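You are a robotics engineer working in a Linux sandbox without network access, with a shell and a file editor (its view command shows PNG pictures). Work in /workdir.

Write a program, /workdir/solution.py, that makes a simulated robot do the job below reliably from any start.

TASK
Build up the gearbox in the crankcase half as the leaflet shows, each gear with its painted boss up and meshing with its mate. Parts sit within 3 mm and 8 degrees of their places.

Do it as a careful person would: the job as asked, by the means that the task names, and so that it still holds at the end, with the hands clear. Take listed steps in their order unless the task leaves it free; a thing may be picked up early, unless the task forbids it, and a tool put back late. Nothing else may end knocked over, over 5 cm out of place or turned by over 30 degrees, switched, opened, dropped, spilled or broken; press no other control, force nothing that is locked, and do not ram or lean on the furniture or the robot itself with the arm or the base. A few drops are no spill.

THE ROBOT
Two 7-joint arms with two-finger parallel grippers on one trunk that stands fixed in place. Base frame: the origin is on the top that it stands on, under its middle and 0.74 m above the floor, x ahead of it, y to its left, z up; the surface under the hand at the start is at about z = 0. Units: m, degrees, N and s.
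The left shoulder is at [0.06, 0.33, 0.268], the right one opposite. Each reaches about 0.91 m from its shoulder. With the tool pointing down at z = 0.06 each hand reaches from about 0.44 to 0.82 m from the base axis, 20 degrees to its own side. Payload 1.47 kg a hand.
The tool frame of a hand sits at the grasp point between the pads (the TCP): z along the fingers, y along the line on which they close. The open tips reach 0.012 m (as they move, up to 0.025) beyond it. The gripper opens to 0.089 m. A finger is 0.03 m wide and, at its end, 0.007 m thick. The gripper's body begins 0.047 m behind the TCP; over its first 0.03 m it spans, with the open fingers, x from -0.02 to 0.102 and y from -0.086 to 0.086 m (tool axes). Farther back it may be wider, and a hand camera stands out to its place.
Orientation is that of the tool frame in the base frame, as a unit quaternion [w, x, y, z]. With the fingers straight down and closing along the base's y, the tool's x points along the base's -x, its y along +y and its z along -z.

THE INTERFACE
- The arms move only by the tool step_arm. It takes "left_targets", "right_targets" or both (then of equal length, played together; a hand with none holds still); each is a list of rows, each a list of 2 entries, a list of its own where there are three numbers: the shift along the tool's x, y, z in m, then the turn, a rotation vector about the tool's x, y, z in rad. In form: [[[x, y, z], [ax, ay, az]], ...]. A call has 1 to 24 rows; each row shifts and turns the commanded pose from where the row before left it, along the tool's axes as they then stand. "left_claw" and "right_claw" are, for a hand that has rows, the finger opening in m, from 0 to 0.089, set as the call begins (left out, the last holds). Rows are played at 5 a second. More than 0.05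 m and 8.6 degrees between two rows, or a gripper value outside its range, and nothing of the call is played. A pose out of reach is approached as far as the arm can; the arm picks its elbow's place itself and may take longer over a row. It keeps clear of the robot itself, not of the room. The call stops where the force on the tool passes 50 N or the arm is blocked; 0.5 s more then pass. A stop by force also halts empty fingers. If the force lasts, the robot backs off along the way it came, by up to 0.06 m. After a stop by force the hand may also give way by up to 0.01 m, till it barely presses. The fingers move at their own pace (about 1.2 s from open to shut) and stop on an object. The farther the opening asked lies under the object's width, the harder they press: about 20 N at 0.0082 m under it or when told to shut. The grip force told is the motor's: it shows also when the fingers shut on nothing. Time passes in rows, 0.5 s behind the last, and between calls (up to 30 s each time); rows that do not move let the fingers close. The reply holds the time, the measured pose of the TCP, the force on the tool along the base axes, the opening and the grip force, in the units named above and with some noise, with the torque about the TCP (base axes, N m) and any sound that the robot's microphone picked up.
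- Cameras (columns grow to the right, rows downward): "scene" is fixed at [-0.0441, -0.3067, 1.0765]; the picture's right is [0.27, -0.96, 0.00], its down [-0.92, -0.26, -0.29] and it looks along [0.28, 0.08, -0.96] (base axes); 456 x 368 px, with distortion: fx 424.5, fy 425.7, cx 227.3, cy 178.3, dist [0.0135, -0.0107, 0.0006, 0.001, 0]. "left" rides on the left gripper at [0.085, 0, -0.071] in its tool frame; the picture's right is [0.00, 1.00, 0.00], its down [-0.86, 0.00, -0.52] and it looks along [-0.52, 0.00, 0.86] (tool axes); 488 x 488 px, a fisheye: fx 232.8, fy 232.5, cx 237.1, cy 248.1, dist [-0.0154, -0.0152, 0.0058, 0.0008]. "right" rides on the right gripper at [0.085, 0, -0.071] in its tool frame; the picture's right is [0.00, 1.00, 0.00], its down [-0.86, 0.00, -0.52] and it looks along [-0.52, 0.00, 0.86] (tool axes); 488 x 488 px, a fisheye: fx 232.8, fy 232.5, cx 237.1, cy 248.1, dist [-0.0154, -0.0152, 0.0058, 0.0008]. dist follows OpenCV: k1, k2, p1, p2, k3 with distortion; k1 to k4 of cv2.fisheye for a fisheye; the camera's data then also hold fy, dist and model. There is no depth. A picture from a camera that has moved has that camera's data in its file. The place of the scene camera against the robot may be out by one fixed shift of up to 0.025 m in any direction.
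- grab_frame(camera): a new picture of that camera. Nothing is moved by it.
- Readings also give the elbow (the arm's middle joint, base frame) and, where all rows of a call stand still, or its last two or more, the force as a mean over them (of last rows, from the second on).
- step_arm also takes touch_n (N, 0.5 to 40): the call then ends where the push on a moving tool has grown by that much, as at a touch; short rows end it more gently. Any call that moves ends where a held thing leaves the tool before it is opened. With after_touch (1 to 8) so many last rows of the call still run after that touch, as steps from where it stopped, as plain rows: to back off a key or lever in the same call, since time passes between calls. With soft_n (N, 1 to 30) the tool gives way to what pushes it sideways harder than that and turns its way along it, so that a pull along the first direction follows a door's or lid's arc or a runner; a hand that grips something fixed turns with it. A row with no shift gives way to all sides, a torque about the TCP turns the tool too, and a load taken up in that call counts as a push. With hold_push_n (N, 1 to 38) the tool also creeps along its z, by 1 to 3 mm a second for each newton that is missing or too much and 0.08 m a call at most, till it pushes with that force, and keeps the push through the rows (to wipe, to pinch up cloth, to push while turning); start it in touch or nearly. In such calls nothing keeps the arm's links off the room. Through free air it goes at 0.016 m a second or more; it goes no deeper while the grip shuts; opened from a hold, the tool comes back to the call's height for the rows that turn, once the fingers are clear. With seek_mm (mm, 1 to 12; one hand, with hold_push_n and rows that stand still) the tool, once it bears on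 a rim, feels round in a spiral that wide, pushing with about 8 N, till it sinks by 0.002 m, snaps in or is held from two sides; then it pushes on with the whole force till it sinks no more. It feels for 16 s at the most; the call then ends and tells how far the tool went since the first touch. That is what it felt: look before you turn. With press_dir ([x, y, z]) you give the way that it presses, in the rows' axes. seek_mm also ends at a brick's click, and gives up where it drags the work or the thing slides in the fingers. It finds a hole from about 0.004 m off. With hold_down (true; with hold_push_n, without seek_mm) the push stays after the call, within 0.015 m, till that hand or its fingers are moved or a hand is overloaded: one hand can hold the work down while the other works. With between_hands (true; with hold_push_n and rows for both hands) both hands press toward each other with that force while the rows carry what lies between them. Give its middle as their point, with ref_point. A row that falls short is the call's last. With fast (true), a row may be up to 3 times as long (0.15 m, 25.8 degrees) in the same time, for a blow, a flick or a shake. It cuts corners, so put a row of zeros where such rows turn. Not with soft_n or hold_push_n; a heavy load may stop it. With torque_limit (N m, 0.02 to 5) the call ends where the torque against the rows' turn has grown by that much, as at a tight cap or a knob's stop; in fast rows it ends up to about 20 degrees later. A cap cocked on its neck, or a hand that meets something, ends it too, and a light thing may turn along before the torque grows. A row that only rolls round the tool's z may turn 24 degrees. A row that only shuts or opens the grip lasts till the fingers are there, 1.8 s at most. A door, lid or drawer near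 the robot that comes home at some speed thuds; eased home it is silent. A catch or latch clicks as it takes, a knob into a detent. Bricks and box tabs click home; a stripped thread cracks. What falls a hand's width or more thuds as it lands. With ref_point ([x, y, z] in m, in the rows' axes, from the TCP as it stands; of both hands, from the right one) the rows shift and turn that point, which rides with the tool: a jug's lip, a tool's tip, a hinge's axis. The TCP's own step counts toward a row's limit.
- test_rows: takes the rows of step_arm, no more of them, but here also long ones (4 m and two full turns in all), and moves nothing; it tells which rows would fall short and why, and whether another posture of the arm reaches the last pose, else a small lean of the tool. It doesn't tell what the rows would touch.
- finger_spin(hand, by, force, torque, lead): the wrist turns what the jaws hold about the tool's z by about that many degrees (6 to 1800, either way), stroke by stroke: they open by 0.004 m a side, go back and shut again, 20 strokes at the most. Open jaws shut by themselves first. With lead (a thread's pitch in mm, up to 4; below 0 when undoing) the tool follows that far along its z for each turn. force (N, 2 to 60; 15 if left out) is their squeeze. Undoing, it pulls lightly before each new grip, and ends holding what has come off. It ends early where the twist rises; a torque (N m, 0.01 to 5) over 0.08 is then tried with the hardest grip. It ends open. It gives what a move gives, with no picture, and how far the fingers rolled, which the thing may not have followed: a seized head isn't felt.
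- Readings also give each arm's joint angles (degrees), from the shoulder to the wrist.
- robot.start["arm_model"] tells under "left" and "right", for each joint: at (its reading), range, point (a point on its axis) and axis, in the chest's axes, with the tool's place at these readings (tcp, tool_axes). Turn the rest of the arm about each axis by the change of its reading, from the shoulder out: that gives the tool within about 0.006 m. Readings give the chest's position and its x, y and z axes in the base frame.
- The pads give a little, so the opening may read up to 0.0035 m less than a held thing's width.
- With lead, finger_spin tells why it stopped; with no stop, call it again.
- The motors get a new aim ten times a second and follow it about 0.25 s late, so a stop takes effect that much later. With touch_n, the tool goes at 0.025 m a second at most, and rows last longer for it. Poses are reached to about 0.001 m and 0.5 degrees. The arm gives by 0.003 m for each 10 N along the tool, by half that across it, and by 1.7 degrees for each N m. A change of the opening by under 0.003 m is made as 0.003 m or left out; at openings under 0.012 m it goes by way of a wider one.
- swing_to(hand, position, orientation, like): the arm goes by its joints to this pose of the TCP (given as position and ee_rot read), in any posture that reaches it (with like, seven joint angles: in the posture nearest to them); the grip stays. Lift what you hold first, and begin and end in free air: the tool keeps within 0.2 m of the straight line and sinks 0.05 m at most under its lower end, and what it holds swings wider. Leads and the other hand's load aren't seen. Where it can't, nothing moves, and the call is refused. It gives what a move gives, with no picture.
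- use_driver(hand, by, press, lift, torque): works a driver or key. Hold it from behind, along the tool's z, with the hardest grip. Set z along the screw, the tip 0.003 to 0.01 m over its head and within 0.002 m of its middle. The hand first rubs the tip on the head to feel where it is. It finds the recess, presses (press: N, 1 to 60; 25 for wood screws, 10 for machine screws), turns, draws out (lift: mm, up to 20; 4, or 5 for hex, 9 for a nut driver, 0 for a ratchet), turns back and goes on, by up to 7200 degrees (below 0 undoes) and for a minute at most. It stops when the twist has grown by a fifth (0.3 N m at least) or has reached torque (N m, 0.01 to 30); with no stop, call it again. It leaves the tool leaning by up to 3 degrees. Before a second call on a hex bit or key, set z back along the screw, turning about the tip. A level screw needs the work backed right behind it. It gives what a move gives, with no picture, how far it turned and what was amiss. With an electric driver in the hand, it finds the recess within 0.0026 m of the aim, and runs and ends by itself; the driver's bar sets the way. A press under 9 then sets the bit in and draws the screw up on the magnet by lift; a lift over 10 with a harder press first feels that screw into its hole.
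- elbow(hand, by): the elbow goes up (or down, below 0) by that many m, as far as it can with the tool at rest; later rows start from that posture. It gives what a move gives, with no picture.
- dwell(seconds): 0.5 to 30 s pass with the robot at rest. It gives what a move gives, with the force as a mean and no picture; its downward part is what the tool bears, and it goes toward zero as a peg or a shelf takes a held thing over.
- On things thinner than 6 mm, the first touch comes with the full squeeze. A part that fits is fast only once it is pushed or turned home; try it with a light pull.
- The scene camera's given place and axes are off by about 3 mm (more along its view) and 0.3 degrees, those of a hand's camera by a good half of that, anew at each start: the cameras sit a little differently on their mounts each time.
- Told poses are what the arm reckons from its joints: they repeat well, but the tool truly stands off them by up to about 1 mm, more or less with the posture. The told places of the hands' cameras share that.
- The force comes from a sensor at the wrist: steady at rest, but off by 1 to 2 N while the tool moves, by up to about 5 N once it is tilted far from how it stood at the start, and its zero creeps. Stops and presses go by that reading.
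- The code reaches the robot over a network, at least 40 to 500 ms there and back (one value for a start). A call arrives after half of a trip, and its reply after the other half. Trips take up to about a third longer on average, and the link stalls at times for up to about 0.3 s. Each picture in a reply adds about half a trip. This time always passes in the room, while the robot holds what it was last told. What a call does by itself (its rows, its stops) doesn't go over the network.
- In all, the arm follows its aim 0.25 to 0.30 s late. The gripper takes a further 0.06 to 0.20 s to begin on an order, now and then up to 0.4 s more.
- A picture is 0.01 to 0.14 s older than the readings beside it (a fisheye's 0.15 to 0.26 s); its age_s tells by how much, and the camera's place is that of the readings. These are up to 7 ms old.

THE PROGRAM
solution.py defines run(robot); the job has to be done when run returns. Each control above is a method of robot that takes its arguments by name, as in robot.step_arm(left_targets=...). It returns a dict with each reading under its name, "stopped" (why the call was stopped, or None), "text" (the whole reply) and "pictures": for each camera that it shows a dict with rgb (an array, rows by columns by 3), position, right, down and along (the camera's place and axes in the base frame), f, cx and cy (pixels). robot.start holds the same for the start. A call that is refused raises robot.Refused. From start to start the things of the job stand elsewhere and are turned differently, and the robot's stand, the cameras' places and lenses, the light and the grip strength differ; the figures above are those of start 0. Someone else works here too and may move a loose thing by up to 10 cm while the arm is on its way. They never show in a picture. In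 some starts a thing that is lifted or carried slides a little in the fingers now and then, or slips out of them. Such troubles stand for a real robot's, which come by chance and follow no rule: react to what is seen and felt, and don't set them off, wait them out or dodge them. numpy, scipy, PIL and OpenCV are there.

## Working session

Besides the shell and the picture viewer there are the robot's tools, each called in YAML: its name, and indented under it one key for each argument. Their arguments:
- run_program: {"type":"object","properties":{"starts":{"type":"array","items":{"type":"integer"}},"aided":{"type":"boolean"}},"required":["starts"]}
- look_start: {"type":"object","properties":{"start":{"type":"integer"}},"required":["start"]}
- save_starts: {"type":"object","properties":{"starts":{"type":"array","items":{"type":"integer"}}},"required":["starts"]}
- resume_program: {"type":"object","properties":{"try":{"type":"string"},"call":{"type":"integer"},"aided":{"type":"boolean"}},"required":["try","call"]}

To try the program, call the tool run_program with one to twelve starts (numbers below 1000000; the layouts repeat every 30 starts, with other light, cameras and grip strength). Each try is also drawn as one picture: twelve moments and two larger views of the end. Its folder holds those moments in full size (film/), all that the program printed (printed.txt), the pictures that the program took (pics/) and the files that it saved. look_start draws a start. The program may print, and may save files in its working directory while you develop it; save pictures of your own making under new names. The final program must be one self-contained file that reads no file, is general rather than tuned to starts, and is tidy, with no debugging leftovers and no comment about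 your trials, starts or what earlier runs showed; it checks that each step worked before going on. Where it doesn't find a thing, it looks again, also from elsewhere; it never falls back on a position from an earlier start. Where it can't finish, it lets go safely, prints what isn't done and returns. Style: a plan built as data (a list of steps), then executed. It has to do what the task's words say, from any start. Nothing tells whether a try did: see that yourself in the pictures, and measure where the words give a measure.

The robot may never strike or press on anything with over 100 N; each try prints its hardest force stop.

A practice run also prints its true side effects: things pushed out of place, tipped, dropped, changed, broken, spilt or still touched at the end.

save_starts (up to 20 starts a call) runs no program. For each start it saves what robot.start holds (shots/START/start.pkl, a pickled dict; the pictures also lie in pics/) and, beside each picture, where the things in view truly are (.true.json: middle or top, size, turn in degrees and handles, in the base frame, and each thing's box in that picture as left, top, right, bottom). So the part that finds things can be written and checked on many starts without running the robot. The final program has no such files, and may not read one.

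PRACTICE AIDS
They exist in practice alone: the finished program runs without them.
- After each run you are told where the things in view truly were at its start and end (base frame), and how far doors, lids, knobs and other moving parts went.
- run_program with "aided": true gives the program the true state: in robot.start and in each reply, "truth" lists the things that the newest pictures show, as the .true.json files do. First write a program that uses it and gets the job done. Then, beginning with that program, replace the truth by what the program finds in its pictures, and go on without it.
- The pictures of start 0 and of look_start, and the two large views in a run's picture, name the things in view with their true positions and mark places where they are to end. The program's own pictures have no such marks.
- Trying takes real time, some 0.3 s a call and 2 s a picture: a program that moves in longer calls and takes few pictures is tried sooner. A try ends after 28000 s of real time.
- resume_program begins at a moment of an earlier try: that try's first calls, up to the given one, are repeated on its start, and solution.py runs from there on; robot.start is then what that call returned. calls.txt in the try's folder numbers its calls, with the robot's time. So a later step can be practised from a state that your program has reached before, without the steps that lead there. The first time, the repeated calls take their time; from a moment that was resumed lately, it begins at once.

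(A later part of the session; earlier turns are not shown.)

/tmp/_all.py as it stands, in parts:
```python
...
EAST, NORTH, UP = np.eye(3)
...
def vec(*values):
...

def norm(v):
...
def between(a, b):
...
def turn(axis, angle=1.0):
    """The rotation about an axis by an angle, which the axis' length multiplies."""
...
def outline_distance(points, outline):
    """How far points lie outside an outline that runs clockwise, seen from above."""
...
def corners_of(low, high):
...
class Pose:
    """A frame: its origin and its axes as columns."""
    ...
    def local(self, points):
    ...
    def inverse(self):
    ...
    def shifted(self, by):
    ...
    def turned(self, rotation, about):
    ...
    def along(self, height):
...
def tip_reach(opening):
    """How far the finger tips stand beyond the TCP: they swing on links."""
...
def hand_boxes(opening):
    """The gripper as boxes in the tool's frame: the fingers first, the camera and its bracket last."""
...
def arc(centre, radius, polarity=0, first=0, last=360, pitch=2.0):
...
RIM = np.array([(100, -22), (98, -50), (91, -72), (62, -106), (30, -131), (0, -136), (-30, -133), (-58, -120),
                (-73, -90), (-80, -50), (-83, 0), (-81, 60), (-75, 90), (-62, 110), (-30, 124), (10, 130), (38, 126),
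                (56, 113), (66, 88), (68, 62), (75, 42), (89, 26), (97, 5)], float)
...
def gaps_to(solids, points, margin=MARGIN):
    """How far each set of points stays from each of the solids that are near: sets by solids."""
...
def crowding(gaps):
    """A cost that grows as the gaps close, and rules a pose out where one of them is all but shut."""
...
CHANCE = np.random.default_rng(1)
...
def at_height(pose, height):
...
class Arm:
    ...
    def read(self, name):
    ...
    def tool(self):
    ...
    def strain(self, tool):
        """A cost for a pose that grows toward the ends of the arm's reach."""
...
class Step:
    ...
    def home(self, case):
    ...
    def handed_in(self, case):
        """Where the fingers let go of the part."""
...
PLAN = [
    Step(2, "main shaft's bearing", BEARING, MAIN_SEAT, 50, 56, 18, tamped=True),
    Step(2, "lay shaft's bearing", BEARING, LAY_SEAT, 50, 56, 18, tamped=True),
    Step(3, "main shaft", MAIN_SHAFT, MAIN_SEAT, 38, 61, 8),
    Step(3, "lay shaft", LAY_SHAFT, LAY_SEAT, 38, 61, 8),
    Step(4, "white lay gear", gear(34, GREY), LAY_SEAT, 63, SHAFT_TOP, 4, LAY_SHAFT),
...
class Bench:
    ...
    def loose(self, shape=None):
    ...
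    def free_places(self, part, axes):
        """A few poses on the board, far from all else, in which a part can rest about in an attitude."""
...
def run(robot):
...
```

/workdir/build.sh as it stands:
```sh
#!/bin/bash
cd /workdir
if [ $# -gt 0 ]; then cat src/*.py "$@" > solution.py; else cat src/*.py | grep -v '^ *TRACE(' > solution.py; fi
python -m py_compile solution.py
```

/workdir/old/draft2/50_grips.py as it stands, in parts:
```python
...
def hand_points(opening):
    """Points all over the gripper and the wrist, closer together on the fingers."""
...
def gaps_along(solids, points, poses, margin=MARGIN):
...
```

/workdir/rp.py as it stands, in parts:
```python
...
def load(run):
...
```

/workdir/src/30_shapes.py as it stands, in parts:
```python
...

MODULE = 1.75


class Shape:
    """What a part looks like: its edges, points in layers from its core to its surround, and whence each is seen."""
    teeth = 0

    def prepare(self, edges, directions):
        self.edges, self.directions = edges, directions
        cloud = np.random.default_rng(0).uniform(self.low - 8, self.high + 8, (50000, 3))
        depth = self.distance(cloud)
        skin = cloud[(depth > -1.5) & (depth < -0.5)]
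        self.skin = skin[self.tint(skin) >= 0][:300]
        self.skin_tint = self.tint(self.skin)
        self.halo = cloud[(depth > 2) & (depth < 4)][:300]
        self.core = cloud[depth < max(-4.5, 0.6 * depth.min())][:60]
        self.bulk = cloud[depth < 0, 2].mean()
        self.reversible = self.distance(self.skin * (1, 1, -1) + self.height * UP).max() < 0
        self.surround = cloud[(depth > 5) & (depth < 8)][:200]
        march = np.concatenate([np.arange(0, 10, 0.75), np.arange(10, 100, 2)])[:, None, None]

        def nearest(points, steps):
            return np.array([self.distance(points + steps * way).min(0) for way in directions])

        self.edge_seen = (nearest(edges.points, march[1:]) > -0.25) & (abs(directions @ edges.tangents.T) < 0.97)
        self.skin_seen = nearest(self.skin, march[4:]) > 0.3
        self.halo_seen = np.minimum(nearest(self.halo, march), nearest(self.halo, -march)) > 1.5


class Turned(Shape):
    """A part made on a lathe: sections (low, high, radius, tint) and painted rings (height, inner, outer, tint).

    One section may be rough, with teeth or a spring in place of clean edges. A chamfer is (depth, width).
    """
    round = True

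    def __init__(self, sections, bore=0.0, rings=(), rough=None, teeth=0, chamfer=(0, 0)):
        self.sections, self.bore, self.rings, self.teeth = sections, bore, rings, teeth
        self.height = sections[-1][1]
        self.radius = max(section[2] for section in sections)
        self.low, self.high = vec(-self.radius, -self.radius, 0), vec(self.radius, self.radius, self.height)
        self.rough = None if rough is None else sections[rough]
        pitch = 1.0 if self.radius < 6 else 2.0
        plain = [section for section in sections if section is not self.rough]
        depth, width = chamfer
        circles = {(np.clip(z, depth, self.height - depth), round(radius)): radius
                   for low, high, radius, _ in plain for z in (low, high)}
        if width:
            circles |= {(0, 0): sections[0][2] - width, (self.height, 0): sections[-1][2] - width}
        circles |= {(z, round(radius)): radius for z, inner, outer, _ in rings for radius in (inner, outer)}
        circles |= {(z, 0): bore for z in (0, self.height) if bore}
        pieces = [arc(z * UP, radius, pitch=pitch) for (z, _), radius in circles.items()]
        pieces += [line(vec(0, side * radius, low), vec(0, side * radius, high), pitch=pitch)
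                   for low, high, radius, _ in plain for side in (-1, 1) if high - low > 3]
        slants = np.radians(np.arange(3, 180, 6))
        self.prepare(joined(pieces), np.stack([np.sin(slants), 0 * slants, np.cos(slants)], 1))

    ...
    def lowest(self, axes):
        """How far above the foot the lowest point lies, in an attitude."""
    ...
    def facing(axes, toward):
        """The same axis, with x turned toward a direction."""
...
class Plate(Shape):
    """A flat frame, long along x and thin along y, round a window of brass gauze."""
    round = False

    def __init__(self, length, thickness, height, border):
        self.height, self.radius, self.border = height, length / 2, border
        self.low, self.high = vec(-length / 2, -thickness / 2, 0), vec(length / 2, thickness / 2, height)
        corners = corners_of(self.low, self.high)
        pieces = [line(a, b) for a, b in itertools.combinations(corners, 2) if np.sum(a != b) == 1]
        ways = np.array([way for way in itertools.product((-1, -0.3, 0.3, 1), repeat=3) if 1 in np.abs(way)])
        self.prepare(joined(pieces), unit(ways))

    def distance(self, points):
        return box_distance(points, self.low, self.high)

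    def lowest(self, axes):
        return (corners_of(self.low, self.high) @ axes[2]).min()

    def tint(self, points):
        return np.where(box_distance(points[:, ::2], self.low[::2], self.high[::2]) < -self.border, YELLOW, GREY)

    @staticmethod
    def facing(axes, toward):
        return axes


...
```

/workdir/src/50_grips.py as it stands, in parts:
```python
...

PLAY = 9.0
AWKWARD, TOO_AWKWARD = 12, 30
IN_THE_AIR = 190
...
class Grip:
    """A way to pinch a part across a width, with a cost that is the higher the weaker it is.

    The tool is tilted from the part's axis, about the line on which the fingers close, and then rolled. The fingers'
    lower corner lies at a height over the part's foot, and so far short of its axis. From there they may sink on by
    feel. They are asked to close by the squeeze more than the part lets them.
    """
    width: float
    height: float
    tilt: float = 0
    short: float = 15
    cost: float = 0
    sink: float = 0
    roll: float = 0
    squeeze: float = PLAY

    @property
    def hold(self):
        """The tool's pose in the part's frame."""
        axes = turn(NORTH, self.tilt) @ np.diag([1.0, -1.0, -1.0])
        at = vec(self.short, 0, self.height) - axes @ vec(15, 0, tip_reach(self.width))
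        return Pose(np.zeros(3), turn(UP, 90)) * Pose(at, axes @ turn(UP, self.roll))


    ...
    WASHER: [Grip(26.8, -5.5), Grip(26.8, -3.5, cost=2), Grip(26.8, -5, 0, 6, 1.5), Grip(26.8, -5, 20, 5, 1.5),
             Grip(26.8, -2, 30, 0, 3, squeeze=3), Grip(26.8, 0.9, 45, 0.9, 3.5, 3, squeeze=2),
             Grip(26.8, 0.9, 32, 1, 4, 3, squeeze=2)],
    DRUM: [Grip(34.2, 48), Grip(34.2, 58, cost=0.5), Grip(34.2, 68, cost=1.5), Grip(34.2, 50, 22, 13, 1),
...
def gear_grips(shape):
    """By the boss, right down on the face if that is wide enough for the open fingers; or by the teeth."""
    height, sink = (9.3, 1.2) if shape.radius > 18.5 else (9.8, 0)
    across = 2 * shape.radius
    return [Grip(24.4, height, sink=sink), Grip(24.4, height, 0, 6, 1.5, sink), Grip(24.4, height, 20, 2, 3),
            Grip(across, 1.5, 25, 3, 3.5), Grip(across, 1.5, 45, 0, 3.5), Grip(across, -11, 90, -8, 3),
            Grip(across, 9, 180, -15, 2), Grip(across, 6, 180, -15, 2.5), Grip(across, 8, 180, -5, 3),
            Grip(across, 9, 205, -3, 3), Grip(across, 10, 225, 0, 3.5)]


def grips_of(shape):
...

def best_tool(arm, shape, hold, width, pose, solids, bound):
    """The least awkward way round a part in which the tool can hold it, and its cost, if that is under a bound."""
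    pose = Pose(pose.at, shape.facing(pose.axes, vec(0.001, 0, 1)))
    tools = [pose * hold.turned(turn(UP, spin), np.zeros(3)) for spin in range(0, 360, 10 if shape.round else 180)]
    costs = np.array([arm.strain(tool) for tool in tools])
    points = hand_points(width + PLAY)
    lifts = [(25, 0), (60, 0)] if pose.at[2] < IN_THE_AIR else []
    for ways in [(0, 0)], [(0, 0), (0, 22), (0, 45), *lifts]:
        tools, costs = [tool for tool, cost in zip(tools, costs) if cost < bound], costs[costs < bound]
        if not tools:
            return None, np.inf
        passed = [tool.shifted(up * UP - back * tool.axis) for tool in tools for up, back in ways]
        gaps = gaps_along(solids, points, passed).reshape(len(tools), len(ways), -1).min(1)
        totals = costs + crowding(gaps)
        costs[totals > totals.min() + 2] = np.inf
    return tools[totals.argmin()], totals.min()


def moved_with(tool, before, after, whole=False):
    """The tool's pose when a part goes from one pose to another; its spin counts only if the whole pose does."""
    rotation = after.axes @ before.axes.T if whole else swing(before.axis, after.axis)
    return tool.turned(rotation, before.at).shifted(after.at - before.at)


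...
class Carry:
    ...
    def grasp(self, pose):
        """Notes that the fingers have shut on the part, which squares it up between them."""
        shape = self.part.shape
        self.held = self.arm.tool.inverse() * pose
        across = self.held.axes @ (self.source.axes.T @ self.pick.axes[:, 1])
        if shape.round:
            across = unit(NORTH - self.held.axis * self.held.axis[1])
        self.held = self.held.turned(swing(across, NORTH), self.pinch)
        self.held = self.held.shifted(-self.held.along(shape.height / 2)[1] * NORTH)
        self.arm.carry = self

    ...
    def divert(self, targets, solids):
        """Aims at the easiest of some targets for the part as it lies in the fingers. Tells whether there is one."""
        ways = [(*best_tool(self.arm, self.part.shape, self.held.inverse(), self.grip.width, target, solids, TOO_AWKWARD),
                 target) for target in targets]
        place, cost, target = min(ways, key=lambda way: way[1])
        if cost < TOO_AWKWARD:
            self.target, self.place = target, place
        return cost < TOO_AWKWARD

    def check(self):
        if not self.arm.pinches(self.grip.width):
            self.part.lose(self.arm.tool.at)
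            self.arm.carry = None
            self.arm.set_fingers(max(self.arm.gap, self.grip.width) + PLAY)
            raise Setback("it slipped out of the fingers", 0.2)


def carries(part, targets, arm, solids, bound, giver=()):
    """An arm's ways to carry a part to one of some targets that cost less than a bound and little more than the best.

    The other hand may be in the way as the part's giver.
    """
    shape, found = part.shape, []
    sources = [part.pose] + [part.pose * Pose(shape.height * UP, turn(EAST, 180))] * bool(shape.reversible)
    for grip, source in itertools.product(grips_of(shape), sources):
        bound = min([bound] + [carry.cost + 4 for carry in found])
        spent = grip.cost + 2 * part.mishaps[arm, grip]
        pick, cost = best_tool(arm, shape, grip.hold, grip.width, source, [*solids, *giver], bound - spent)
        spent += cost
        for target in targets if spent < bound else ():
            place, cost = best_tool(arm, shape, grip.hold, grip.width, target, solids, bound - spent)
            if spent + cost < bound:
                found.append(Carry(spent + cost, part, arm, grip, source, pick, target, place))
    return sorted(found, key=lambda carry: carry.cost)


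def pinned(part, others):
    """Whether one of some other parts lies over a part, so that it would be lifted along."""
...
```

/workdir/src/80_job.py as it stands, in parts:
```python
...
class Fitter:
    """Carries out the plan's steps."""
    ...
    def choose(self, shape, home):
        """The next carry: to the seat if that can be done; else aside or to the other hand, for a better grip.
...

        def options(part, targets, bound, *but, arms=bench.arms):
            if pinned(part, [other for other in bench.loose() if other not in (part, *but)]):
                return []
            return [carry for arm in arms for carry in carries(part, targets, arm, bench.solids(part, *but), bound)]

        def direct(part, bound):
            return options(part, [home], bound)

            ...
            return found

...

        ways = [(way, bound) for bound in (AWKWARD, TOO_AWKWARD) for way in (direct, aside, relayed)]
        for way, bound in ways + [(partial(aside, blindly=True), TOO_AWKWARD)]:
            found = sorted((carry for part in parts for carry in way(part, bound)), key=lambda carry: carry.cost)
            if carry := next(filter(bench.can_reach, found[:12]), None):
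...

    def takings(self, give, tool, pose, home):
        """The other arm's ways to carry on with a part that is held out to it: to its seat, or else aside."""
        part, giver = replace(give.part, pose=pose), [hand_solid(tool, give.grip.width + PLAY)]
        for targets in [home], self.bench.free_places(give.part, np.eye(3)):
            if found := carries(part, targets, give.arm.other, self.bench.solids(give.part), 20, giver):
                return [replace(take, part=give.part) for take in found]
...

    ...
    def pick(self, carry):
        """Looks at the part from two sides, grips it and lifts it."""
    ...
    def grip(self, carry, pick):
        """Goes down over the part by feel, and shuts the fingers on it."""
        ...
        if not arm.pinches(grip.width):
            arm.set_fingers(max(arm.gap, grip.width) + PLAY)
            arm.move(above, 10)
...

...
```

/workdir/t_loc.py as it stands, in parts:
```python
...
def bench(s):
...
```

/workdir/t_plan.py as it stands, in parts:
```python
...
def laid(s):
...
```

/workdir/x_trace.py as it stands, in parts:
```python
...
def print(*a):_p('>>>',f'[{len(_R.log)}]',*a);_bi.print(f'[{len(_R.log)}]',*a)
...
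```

```bash
cd /workdir && awk '/FORCED/{f=1} f' runs/023_start17/trace.txt | head -48 | cut -c1-220; echo; awk '/main shaft seat/{f=1} f' runs/023_start5/trace.txt | head -30 | cut -c1-220
```

```text
  FORCED DROP white lay gear [ 11. -81. 186.]
>>> [153] white lay gear: it slipped out of the fingers
  [155] seat rise -3 sc 0.34 at0 0.34 share 0.81 true d[-20.1  57.8   6.1] t3
  [157] seat rise -3 sc 0.35 at0 0.35 share 0.82 true d[-20.1  57.8   6.1] t3
  [159] seat rise -3 sc 0.36 at0 0.36 share 0.82 true d[-20.1  57.8   6.1] t3
  [167] locate MISSING white lay gear
  [187] in case white lay gear 0.69 [  20. -100.   66.] t3 true d[ 0.1 -0.   0.5] t3
==   [189] carry t417 white lay gear seat left cost 0.9 grip 9.3,0,15,0 at [389. -53.  66.] tilt 3 twist 2>-23
  [194] inspect [-0.3 -0.3  0.6] tilt 0.8 score 0.60 0.64 was 0.69 true d[-0.2 -0.4  1.1] t3
  [197] closed gap 23.5 force 18.5 off [-0.2  0.1  1.5]
  [200] held [0.  0.2 0.2] tilt 0.4 sc 0.80 true d[-0.6 -0.2  0.7] t2
  [200] mouth [-0.11 -0.07 -0.  ] [-0.29 -0.12  0.  ]
  [203] down left 1.0 F [ 0.3 -0.2 -1.8] xy [-0.5 -0.3]
  [204] push left 1.0 F [-1.   1.   2.6] xy [-0.2 -0.6]
  [208] seat rise -1 sc 0.57 at0 0.57 share 0.81 true d[ 0.9 -0.2  0.1] t0
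==   [209] carry t453 red main gear seat left cost 1.2 grip 9.8,0,15,0 at [512. 307.  14.] tilt 25 twist 85>-7
  [213] inspect [0.3 0.4 0.7] tilt 24.3 score 0.78 0.82 was 0.60 true d[ 0.4 -0.4  0.8] t25
  [216] closed gap 24.0 force 22.5 off [-0.   0.2  0. ]
  FORCED DROP red main gear [ 55.  50. 186.]
>>> [220] red main gear: it slipped out of the fingers
  [228] locate MISSING red main gear
  [245] in case red main gear 0.75 [32. 40. 44.] t180 true d[-0.5 -0.   0.1] t180
>>> [245] red main gear: no grip on it is in reach
  [256] locate MISSING red main gear
  [273] in case red main gear 0.76 [32. 40. 44.] t180 true d[-0.4 -0.1  0.1] t180
>>> [273] red main gear: no grip on it is in reach
  [284] locate red main gear 0.51 [297. 241.  12.] t177 true d[-103.8  153.7  -32.3] t180
  [300] in case red main gear 0.77 [32. 40. 44.] t180 true d[-0.4 -0.2  0.1] t180
>>> [300] red main gear: no grip on it is in reach
  [311] locate MISSING red main gear
  [328] in case red main gear 0.75 [32. 40. 44.] t180 true d[-0.6 -0.2  0.1] t180
>>> [328] red main gear: no grip on it is in reach
>>> [333] Not done: red main gear, red lay gear, yellow main gear, yellow lay gear, blue main gear, blue lay gear, main shaft's thrust washer, lay shaft's thrust washer, shift drum, kick start spindle, far dowel, near do
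>>> [333] sim 916 cpu 207

==   [90] carry t192 main shaft seat left cost 0.0 grip 64,0,15,0 at [439. 440.  64.] tilt 0 twist 4>-5
  [95] inspect [-0.  -0.2  0. ] tilt 0.0 score 0.73 0.72 was 0.73 true d[-0.1 -0.4 -0.4] t0
  [98] closed gap 14.7 force 22.4 off [-0.3  0.   0.2]
  FORCED DROP main shaft [ 74.  74. 151.]
>>> [102] main shaft: it slipped out of the fingers
  [110] locate main shaft 0.71 [446. 304.  20.] t106 true d[-0.2  0.1  0.1] t106
==   [111] carry t235 lay shaft ASIDE [188.  70.  12.] left cost 0.0 grip 64,0,15,0 at [412. 385.  64.] tilt 0 twist 2>14
  [117] inspect [-0.4 -0.2 -0. ] tilt 0.0 score 0.85 0.86 was 0.77 true d[-0.7 -0.  -1.3] t0
  [120] closed gap 14.7 force 22.7 off [ 0.2  0.5 -0.2]
  [123] held [ 0.1 -0.  -1.1] tilt 0.3 sc 0.76 true d[-0.2  0.6  0.5] t0
==   [129] carry t285 red main gear ASIDE [188.  10.  12.] left cost 0.1 grip 9.8,0,15,0 at [333. 335.  20.] tilt 0 twist -31>28
  [133] inspect [ 0.  -0.2 -0. ] tilt 0.0 score 0.86 0.89 was 0.77 true d[-0.2 -0.2  0.1] t0
  [136] closed gap 24.1 force 18.9 off [ 0.   0.1 -0.2]
  [139] held [-1.4  0.2  1.3] tilt 2.9 sc 0.67 true d[-1.8  1.  -1.2] t1
>>> [144] main shaft: no grip on it is in reach
  [153] locate main shaft 0.69 [446. 304.  20.] t106 true d[-0.3 -0.2  0.2] t106
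>>> [153] main shaft: no grip on it is in reach
>>> [156] Not done: main shaft, lay shaft, white lay gear, red main gear, red lay gear, yellow main gear, yellow lay gear, blue main gear, blue lay gear, main shaft's thrust washer, lay shaft's thrust washer, shift drum,
>>> [156] sim 358 cpu 59
```

View /workdir/runs/023_start5/film.png

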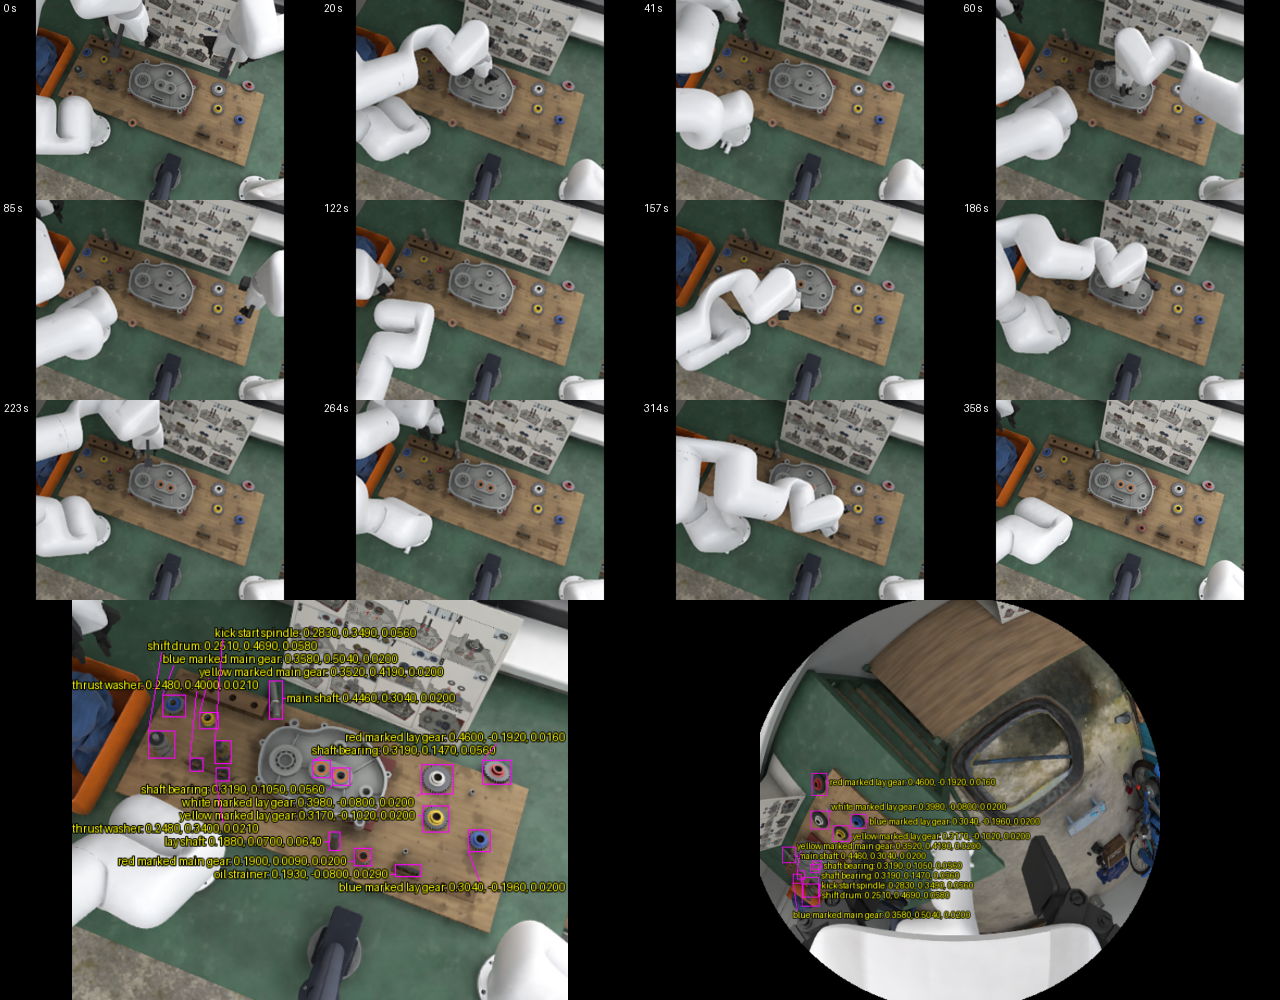

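```bash
cd /workdir && cat > ed.py <<'E'
def sub(f,a,b,n=1):
    s=open('/workdir/src/'+f).read();assert s.count(a)>=1,(f,a);assert n==0 or s.count(a)==n,(f,a,s.count(a));open('/workdir/src/'+f,'w').write(s.replace(a,b))
def span(f,a,b,new):
    s=open('/workdir/src/'+f).read();i=s.index(a);j=s.index(b,i+1) if b else len(s);open('/workdir/src/'+f,'w').write(s[:i]+new+s[j:])
E
cat > _a.py <<'E'
from ed import *
sub('30_shapes.py','''MODULE = 1.75

''','''MODULE = 1.75
SIDEWAYS = Pose(np.zeros(3), turn(UP, 90))

''')
sub('30_shapes.py','''    """What a part looks like: its edges, points in layers from its core to its surround, and whence each is seen."""
''','''    """What a part looks like: its edges, points in layers from its core to its surround, and whence each is seen.

    It can be pinched at its waists: each is a frame whose y is the line of closing, a width, and the two corners of
    where the pads may bear. Its spins are the turns about its axis that leave it the same.
    """
''')
sub('30_shapes.py','''    round = True
''','''    round, spins = True, range(0, 360, 10)
''')
sub('30_shapes.py','''    round = False
''','''    round, spins = False, (0, 180)
''')
sub('30_shapes.py','''        pitch = 1.0 if self.radius < 6 else 2.0
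''','''        self.waists = [(SIDEWAYS, 2 * radius, low * UP, high * UP) for low, high, radius, _ in sections]
        if self.height <= 20:
            end = sections[-1][2] - chamfer[1]
            self.waists += [(Pose(self.height / 2 * UP, turn(EAST, 90)), self.height, vec(0, 0, 0), end * UP)]
        pitch = 1.0 if self.radius < 6 else 2.0
''')
sub('30_shapes.py','''        corners = corners_of(self.low, self.high)
        pieces''','''        corners = corners_of(self.low, self.high)
        frames = [Pose(height / 2 * UP, axes) for axes in (SIDEWAYS.axes, np.eye(3), turn(EAST, 90))]
        halves = [abs(frame.local(self.high)) for frame in frames]
        self.waists = [(frame, 2 * half[1], -half * (1, 0, 1), half * (1, 0, 1)) for frame, half in zip(frames, halves)]
        pieces''')
sub('50_grips.py','''    feel. They are asked to close by the squeeze more than the part lets them.
''','''    feel. They come open by the play, and are asked to close by the squeeze more than the part lets them.
''')
sub('50_grips.py','''    squeeze: float = PLAY

''','''    squeeze: float = PLAY
    play: float = PLAY
    frame: Pose = SIDEWAYS

    @property
    def opening(self):
        return self.width + self.play

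''')
sub('50_grips.py','return Pose(np.zeros(3), turn(UP, 90)) * Pose(at','return self.frame * Pose(at')
sub('50_grips.py','PLAY = 9.0','PLAY, TIGHT_PLAY = 9.0, 5.0')
sub('50_grips.py','''Grip(26.8, -2, 30, 0, 3, squeeze=3), Grip(26.8, 0.9, 45, 0.9, 3.5, 3, squeeze=2),
             Grip(26.8, 0.9, 32, 1, 4, 3, squeeze=2)],''','''Grip(26.8, -2, 30, 0, 3, squeeze=3)]
    + [Grip(26.8, 0.9, tilt, short, cost, 3, squeeze=2, play=TIGHT_PLAY)
       for tilt, short, cost in ((45, 0.9, 3.5), (32, 1, 4), (20, 1.5, 5), (10, 2, 6), (0, 3, 7), (0, 15, 7))],''')
sub('50_grips.py','''            Grip(across, 1.5, 25, 3, 3.5), Grip(across, 1.5, 45, 0, 3.5), Grip(across, -11, 90, -8, 3),
            Grip(across, 9, 180, -15, 2), Grip(across, 6, 180, -15, 2.5), Grip(across, 8, 180, -5, 3),
            Grip(across, 9, 205, -3, 3), Grip(across, 10, 225, 0, 3.5)]''','''            Grip(across, 1.5, 45, 0, 3.5), Grip(across, -11, 90, -8, 3), Grip(across, 9, 180, -15, 2),
            Grip(across, 6, 180, -15, 2.5), Grip(across, 9, 205, -3, 3)]''')
span('50_grips.py','def best_tool(','def moved_with(','''def improvised_grips(part, solids, draws=60000):
    """Grips drawn by chance all over a part's waists: the best of those that find room where it lies."""
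    shape, found = part.shape, []
    pose = Pose(part.pose.at, shape.facing(part.pose.axes, UP))
    for frame, width, low, high in shape.waists:
        tilts, rolls, spins = (CHANCE.choice(values, draws) for values in (np.arange(0, 360, 5), (0, 180), shape.spins))
        spots, bites = CHANCE.uniform(low, high, (draws, 3)), CHANCE.uniform((1.5, 0, 1.5), (28.5, 0, 10), (draws, 3))
        tilted = turn(tilts[:, None] * NORTH) @ np.diag([1.0, -1.0, -1.0])
        corners = spots + np.einsum("nij,nj->ni", tilted, bites)
        spun = pose.axes @ turn(spins[:, None] * UP)
        at = pose.at + np.einsum("nij,nj->ni", spun, frame(corners - tilted @ vec(15, 0, tip_reach(width))))
        axes = spun @ frame.axes @ tilted @ turn(rolls[:, None] * UP)
        costs = (3 + 6 / np.minimum(15 - abs(bites[:, 0] - 15), bites[:, 2]) + norm(frame(spots) - shape.bulk * UP) / 10)
        totals = costs + 8 * (1 + axes[:, 2, 2])
        kept = np.argsort(totals)
        kept, hand = kept[axes[kept, 2, 2] < -0.5], hand_points(width + TIGHT_PLAY)
        tips = np.concatenate([corners_of(*box) for box in hand_boxes(width + TIGHT_PLAY)[:2]])
        for points, rise, most in (tips, 0, draws), (hand[::17], 0, 6000), (hand, 0, 400), (hand, 25, 60):
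            placed = at[kept[:most], None] + points @ axes[kept[:most]].transpose(0, 2, 1) + rise * UP
            gaps = gaps_to(solids + [part.solid] * (not rise), placed, 4).min(1)
            totals[kept[:most]] += (4 - gaps) / 2
            kept = kept[:most][gaps > 0.8]
            kept = kept[np.argsort(totals[kept])]
        found += [(totals[k], Grip(width, corners[k, 2], tilts[k], corners[k, 0], costs[k], 1, rolls[k],
                                   play=TIGHT_PLAY, frame=frame)) for k in kept[:12]]
    return [grip for _, grip in sorted(found, key=lambda entry: entry[0])[:20]]


def best_tool(arm, shape, hold, opening, pose, solids, bound):
    """The least awkward way round a part in which the tool can hold it, and its cost, if that is under a bound."""
    pose = Pose(pose.at, shape.facing(pose.axes, UP))
    tools = [pose * hold.turned(turn(UP, spin), np.zeros(3)) for spin in shape.spins]
    costs = np.array([arm.strain(tool) for tool in tools])
    lifts = [(25, 0), (60, 0)] if pose.at[2] < IN_THE_AIR else []
    for ways in [(0, 0)], [(0, 0), (0, 22), (0, 45), *lifts]:
        tools, costs = [tool for tool, cost in zip(tools, costs) if cost < bound], costs[costs < bound]
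        if not tools:
            return None, np.inf
        passed = [tool.shifted(up * UP - back * tool.axis) for tool in tools for up, back in ways]
        gaps = gaps_along(solids, hand_points(opening), passed).reshape(len(tools), len(ways), -1).min(1)
        totals = costs + crowding(gaps)
        costs[totals > totals.min() + 2] = np.inf
    return tools[totals.argmin()], totals.min()


''')
sub('50_grips.py','''        if shape.round:
            across''','''        if shape.round and self.grip.frame is SIDEWAYS:
            across''')
sub('50_grips.py','self.held.inverse(), self.grip.width, target','self.held.inverse(), self.grip.opening, target')
sub('50_grips.py','grip.hold, grip.width,','grip.hold, grip.opening,',2)
sub('50_grips.py','def carries(part, targets, arm, solids, bound, giver=()):','def carries(part, grips, targets, arm, solids, bound, giver=()):')
sub('50_grips.py','itertools.product(grips_of(shape), sources)','itertools.product(grips, sources)')
sub('50_grips.py','max(self.arm.gap, self.grip.width) + PLAY','self.grip.opening')
s=open('src/80_job.py').read()
s=s.replace('grip.width + PLAY','grip.opening').replace('max(arm.gap, grip.width) + PLAY','max(arm.gap + grip.play, grip.opening)')
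s=s.replace('carries(part, targets, give.arm.other,','carries(part, grips_of(part.shape), targets, give.arm.other,')
open('src/80_job.py','w').write(s)
span('80_job.py','        def options(','        def direct(','''        def options(part, targets, bound, *but, arms=bench.arms, grips=None):
            if pinned(part, [other for other in bench.loose() if other not in (part, *but)]):
                return []
            grips, solids = grips_of(part.shape) if grips is None else grips, bench.solids(part, *but)
            return [carry for arm in arms for carry in carries(part, grips, targets, arm, solids, bound)]

''')
span('80_job.py','        ways = [(way, bound)','            found = sorted(','''        def fetched(part, bound):
            grips, flat = improvised_grips(part, bench.solids(part)), bench.free_places(part, part.pose.axes)
            loosely = [Pose(place.along(shape.height / 2) + 20 * UP - part.middle + part.pose.at, part.pose.axes) for place in flat]
            loosely = [at_height(place, 16 - shape.lowest(place.axes)) for place in loosely]
            for targets in bench.free_places(part, np.eye(3)), flat, loosely:
                if found := options(part, targets, bound, grips=grips):
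                    return found
            return []

        ways = [(way, bound) for bound in (AWKWARD, TOO_AWKWARD) for way in (direct, aside, relayed)]
        for way, bound in ways + [(fetched, 40), (partial(aside, blindly=True), TOO_AWKWARD)]:
''')
E
python _a.py && ./build.sh x_trace.py && cat > t_drop.py <<'E'
"crude settling of dropped parts, offline"
from t_plan import *
def staged(s,i):
    b=laid(s);c=b.case
    for st in PLAN[:i]:
        q=b.loose(st.shape)[0];q.pose=st.home(c);q.seated=True
    return b,b.loose(PLAN[i].shape)[0]
def surface(sh):
    P=sh.edges.points if sh.round else sh.edges.points
    if sh.round:
        P=[]
        for lo,hi,r,_ in sh.sections:
            for z in np.linspace(lo,hi,2+int((hi-lo)/5)):P.append(arc(z*UP,r,pitch=3.5).points)
            for rr in np.arange(r-4,sh.bore,-4):P+=[arc(z*UP,rr,pitch=5).points for z in(lo,hi)]
        return np.concatenate(P)
    return np.concatenate([P[::2],sh.skin[:100]])
def settle(sh,solids,xy,rng):
    lo=np.r_[xy-110,-6];n=(111,111,100);G=lo+2*np.stack(np.meshgrid(*map(np.arange,n),indexing='ij'),-1).astype(np.float32)
    D=np.concatenate([gaps_to(solids,g.reshape(-1,1,3),4).min(1) for g in G]).reshape(n)
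    S=surface(sh)-sh.bulk*UP
    def en(at,ax):
        Q=(at[:,None]+S@ax.transpose(0,2,1)-lo)/2
        d=ndimage.map_coordinates(D,Q.reshape(-1,3).T,order=1,mode='nearest').reshape(len(at),-1)
        return at[:,2]+3*(np.minimum(d,0)**2).sum(1),d.min(1)
    ax=turn(rng.normal(size=3)*rng.choice([15,90]));Z=np.arange(190,0,-1.);A=np.c_[np.tile(xy,(len(Z),1)),Z]
    at=A[np.argmax(en(A,np.tile(ax,(len(Z),1,1)))[1]<0.2)]
    for sg in [1.2]*70+[.5]*40+[.15]*25:
        d=rng.normal(size=(40,6))*sg;d[0]=0
        T=at+d[:,:3];R=turn(d[:,3:]*57/max(sh.radius,sh.height/2))@ax
        k=(en(T,R)[0]+.05*norm(d)).argmin();at,ax=T[k],R[k]
    return Pose(at-sh.bulk*ax[:,2],ax)
def make(n):
    rng=np.random.default_rng(n);s=int(rng.integers(30));i=n%18;b,p=staged(s,i)
    while True:
        xy=rng.uniform((-100,-150),(110,150))
        if outline_distance(np.r_[xy,0][None],RIM)[0]<0:break
    q=settle(p.shape,b.solids(p),b.case.at[:2]+xy,rng);return n,s,i,q.at,q.axes
def trial(d):
    n,s,i,at,ax=d;b,p=staged(s,i);p.pose=Pose(at,ax);F=Fitter(b);st=PLAN[i];home=st.handed_in(b.case);t=time.time()
    for o in b.loose(p.shape):
        if o is not p:o.seated=True
    o=f"{n} {NM[p.shape]} {(p.middle-b.case.at).round()} t{between(p.pose.axis,UP):.0f} "
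    try:cy=F.choose(p.shape,home)
    except Setback:return o+f'FAIL {time.time()-t:.0f}s'
    g=cy.grip;kind='seat' if cy.target is home else 'relay' if cy.target.at[2]>190 else 'OTHER' if cy.part is not p else f'aside t{between(cy.target.axis,UP):.0f}'
    return o+f"{kind} {cy.cost:.0f} {'IMP' if g.sink==1 else ''} w{g.width:.0f} lean {between(cy.pick.axis,-UP):.0f} {time.time()-t:.0f}s"
if __name__=='__main__':
    from multiprocessing import Pool
    if sys.argv[1]=='make':pickle.dump(Pool(2).map(make,range(144),1),open('drops.pkl','wb'))
    else:
        D=pickle.load(open('drops.pkl','rb'));D=[D[int(k)] for k in sys.argv[2:]] or D
        for r in Pool(2).imap(trial,D,1):print(r,flush=True)
E
export OMP_NUM_THREADS=1 OPENBLAS_NUM_THREADS=1; time python t_drop.py make
```

```text
real	1m4.969s
user	2m2.027s
sys	0m0.837s
```

```bash
cd /workdir && export OMP_NUM_THREADS=1 OPENBLAS_NUM_THREADS=1; timeout 560 python t_drop.py run $(seq 0 71) > /tmp/d1.txt; cat /tmp/d1.txt
```

```text
0 bearing [57. 18. 42.] t180 FAIL 41s
1 bearing [-12.  91.  54.] t0 seat 2  w34 lean 0 2s
2 main shaft [-38. 105.  60.] t73 seat 3  w15 lean 38 2s
3 lay shaft [-49.  92.  88.] t0 seat 0  w15 lean 0 1s
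4 white lay gear [-17.  83.  56.] t180 relay 8  w63 lean 0 33s
5 red main gear [72. 11. 50.] t120 aside t90 11 IMP w33 lean 26 23s
6 red lay gear [-52. -49.  62.] t44 seat 8  w58 lean 1 1s
7 yellow main gear [-47. -58.  45.] t2 aside t0 8 IMP w24 lean 2 39s
8 yellow lay gear [-41. -27.  62.] t90 aside t90 7 IMP w24 lean 11 78s
9 blue main gear [-41.  30.  46.] t168 aside t180 9 IMP w49 lean 12 31s
10 blue lay gear [-48.  92.  62.] t17 seat 0  w24 lean 17 1s
11 thrust washer [24. 37. 37.] t0 FAIL 62s
12 thrust washer [-55. -51.  37.] t0 FAIL 57s
13 shift drum [-10.  91.  65.] t90 aside t0 10  w34 lean 10 12s
14 kick start spindle [-48.  49.  50.] t89 aside t90 10 IMP w14 lean 31 63s
15 dowel [ 72. -46.  41.] t90 FAIL 77s
16 dowel [ -10. -121.   41.] t90 FAIL 51s
17 oil strainer [-71.  24.  53.] t157 aside t180 7 IMP w44 lean 3 5s
18 bearing [ 48. -64.  46.] t15 seat 9  w34 lean 15 4s
19 bearing [47. 79. 52.] t46 seat 6  w34 lean 61 4s
20 main shaft [  10. -118.   88.] t8 seat 0  w15 lean 8 1s
21 lay shaft [29. 57. 61.] t96 seat 6  w15 lean 52 5s
22 white lay gear [55.  9. 57.] t26 seat 1  w24 lean 26 2s
23 red main gear [  22. -105.   44.] t0 aside t0 12 IMP w24 lean 45 24s
24 red lay gear [-29.  24.  65.] t60 seat 2  w24 lean 60 1s
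25 yellow main gear [-51.  83.  50.] t21 seat 7  w24 lean 41 2s
26 yellow lay gear [30. 91. 54.] t19 seat 2  w24 lean 19 2s
27 blue main gear [-38. -89.  49.] t154 aside t180 12 IMP w49 lean 15 9s
28 blue lay gear [-27. 101.  57.] t175 relay 8  w42 lean 20 29s
29 thrust washer [37. 16. 37.] t180 FAIL 45s
30 thrust washer [ -23. -120.   48.] t57 OTHER 0  w10 lean 0 106s
31 shift drum [-4. 52. 65.] t90 aside t0 8 IMP w34 lean 15 33s
32 kick start spindle [ 33. -21. 129.] t9 seat 0  w14 lean 9 2s
33 dowel [ 14. 113.  46.] t0 aside t0 7 IMP w10 lean 10 36s
34 dowel [ 96. -88.  17.] t90 FAIL 74s
35 oil strainer [41. 39. 39.] t90 FAIL 4s
36 bearing [-14. 100.  53.] t0 seat 3  w34 lean 0 4s
```

```bash
cd /workdir && export OMP_NUM_THREADS=1 OPENBLAS_NUM_THREADS=1; cat > _a.py <<'E'
from t_drop import *
import cProfile,pstats
D=pickle.load(open('drops.pkl','rb'))
print(len(hand_points(30)))
cProfile.run('print(trial(D[7]),trial(D[4]))','/tmp/prof');pstats.Stats('/tmp/prof').sort_stats('cumtime').print_stats(26)
E
python _a.py | cut -c1-130 | grep -v '^$' | head -36
```

```text
2456
7 yellow main gear [-47. -58.  45.] t2 aside t0 8 IMP w24 lean 8 38s 4 white lay gear [-17.  83.  56.] t180 relay 8  w63 lean 0 35
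Sun Dec 27 22:23:40 2026    /tmp/prof
         6626778 function calls (6560530 primitive calls) in 73.244 seconds
   Ordered by: cumulative time
   List reduced from 327 to 26 due to restriction <26>
   ncalls  tottime  percall  cumtime  percall filename:lineno(function)
        1    0.000    0.000   73.260   73.260 {built-in method builtins.exec}
        1    0.000    0.000   73.260   73.260 <string>:1(<module>)
        2    0.000    0.000   73.260   36.630 /workdir/t_drop.py:38(trial)
        2    0.000    0.000   73.250   36.625 /tmp/_all.py:1808(choose)
 66315/73    0.027    0.000   73.242    1.003 {built-in method builtins.sorted}
       98    0.000    0.000   73.242    0.747 /tmp/_all.py:1852(<genexpr>)
       36    0.035    0.001   70.279    1.952 /tmp/_all.py:1418(carries)
      775    0.317    0.000   70.144    0.091 /tmp/_all.py:1329(best_tool)
     1298    0.237    0.000   65.854    0.051 /tmp/_all.py:714(gaps_to)
     1185    0.055    0.000   65.105    0.055 /tmp/_all.py:722(gaps_along)
    18011   12.021    0.001   55.036    0.003 /tmp/_all.py:653(gaps)
       13    0.000    0.000   41.994    3.230 /tmp/_all.py:1818(options)
        3    0.000    0.000   40.799   13.600 /tmp/_all.py:1836(relayed)
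       16    0.001    0.000   28.424    1.776 /tmp/_all.py:1859(takings)
   270579   24.907    0.000   24.907    0.000 {method 'reduce' of 'numpy.ufunc' objects}
    27151    7.871    0.000   20.061    0.001 /tmp/_all.py:74(box_distance)
      368    0.046    0.000   16.384    0.045 /tmp/_all.py:693(<lambda>)
      603    0.074    0.000   15.760    0.026 /tmp/_all.py:402(tub_distance)
    29609    0.026    0.000   15.339    0.001 {method 'max' of 'numpy.ndarray' objects}
      627    7.592    0.012   14.557    0.023 /tmp/_all.py:79(outline_distance)
        3    0.000    0.000   11.495    3.832 /tmp/_all.py:1827(aside)
        3    0.000    0.000   11.339    3.780 /tmp/_all.py:1824(direct)
        1    0.000    0.000    9.609    9.609 /tmp/_all.py:1841(fetched)
    34958    0.022    0.000    5.975    0.000 {method 'min' of 'numpy.ndarray' objects}
```

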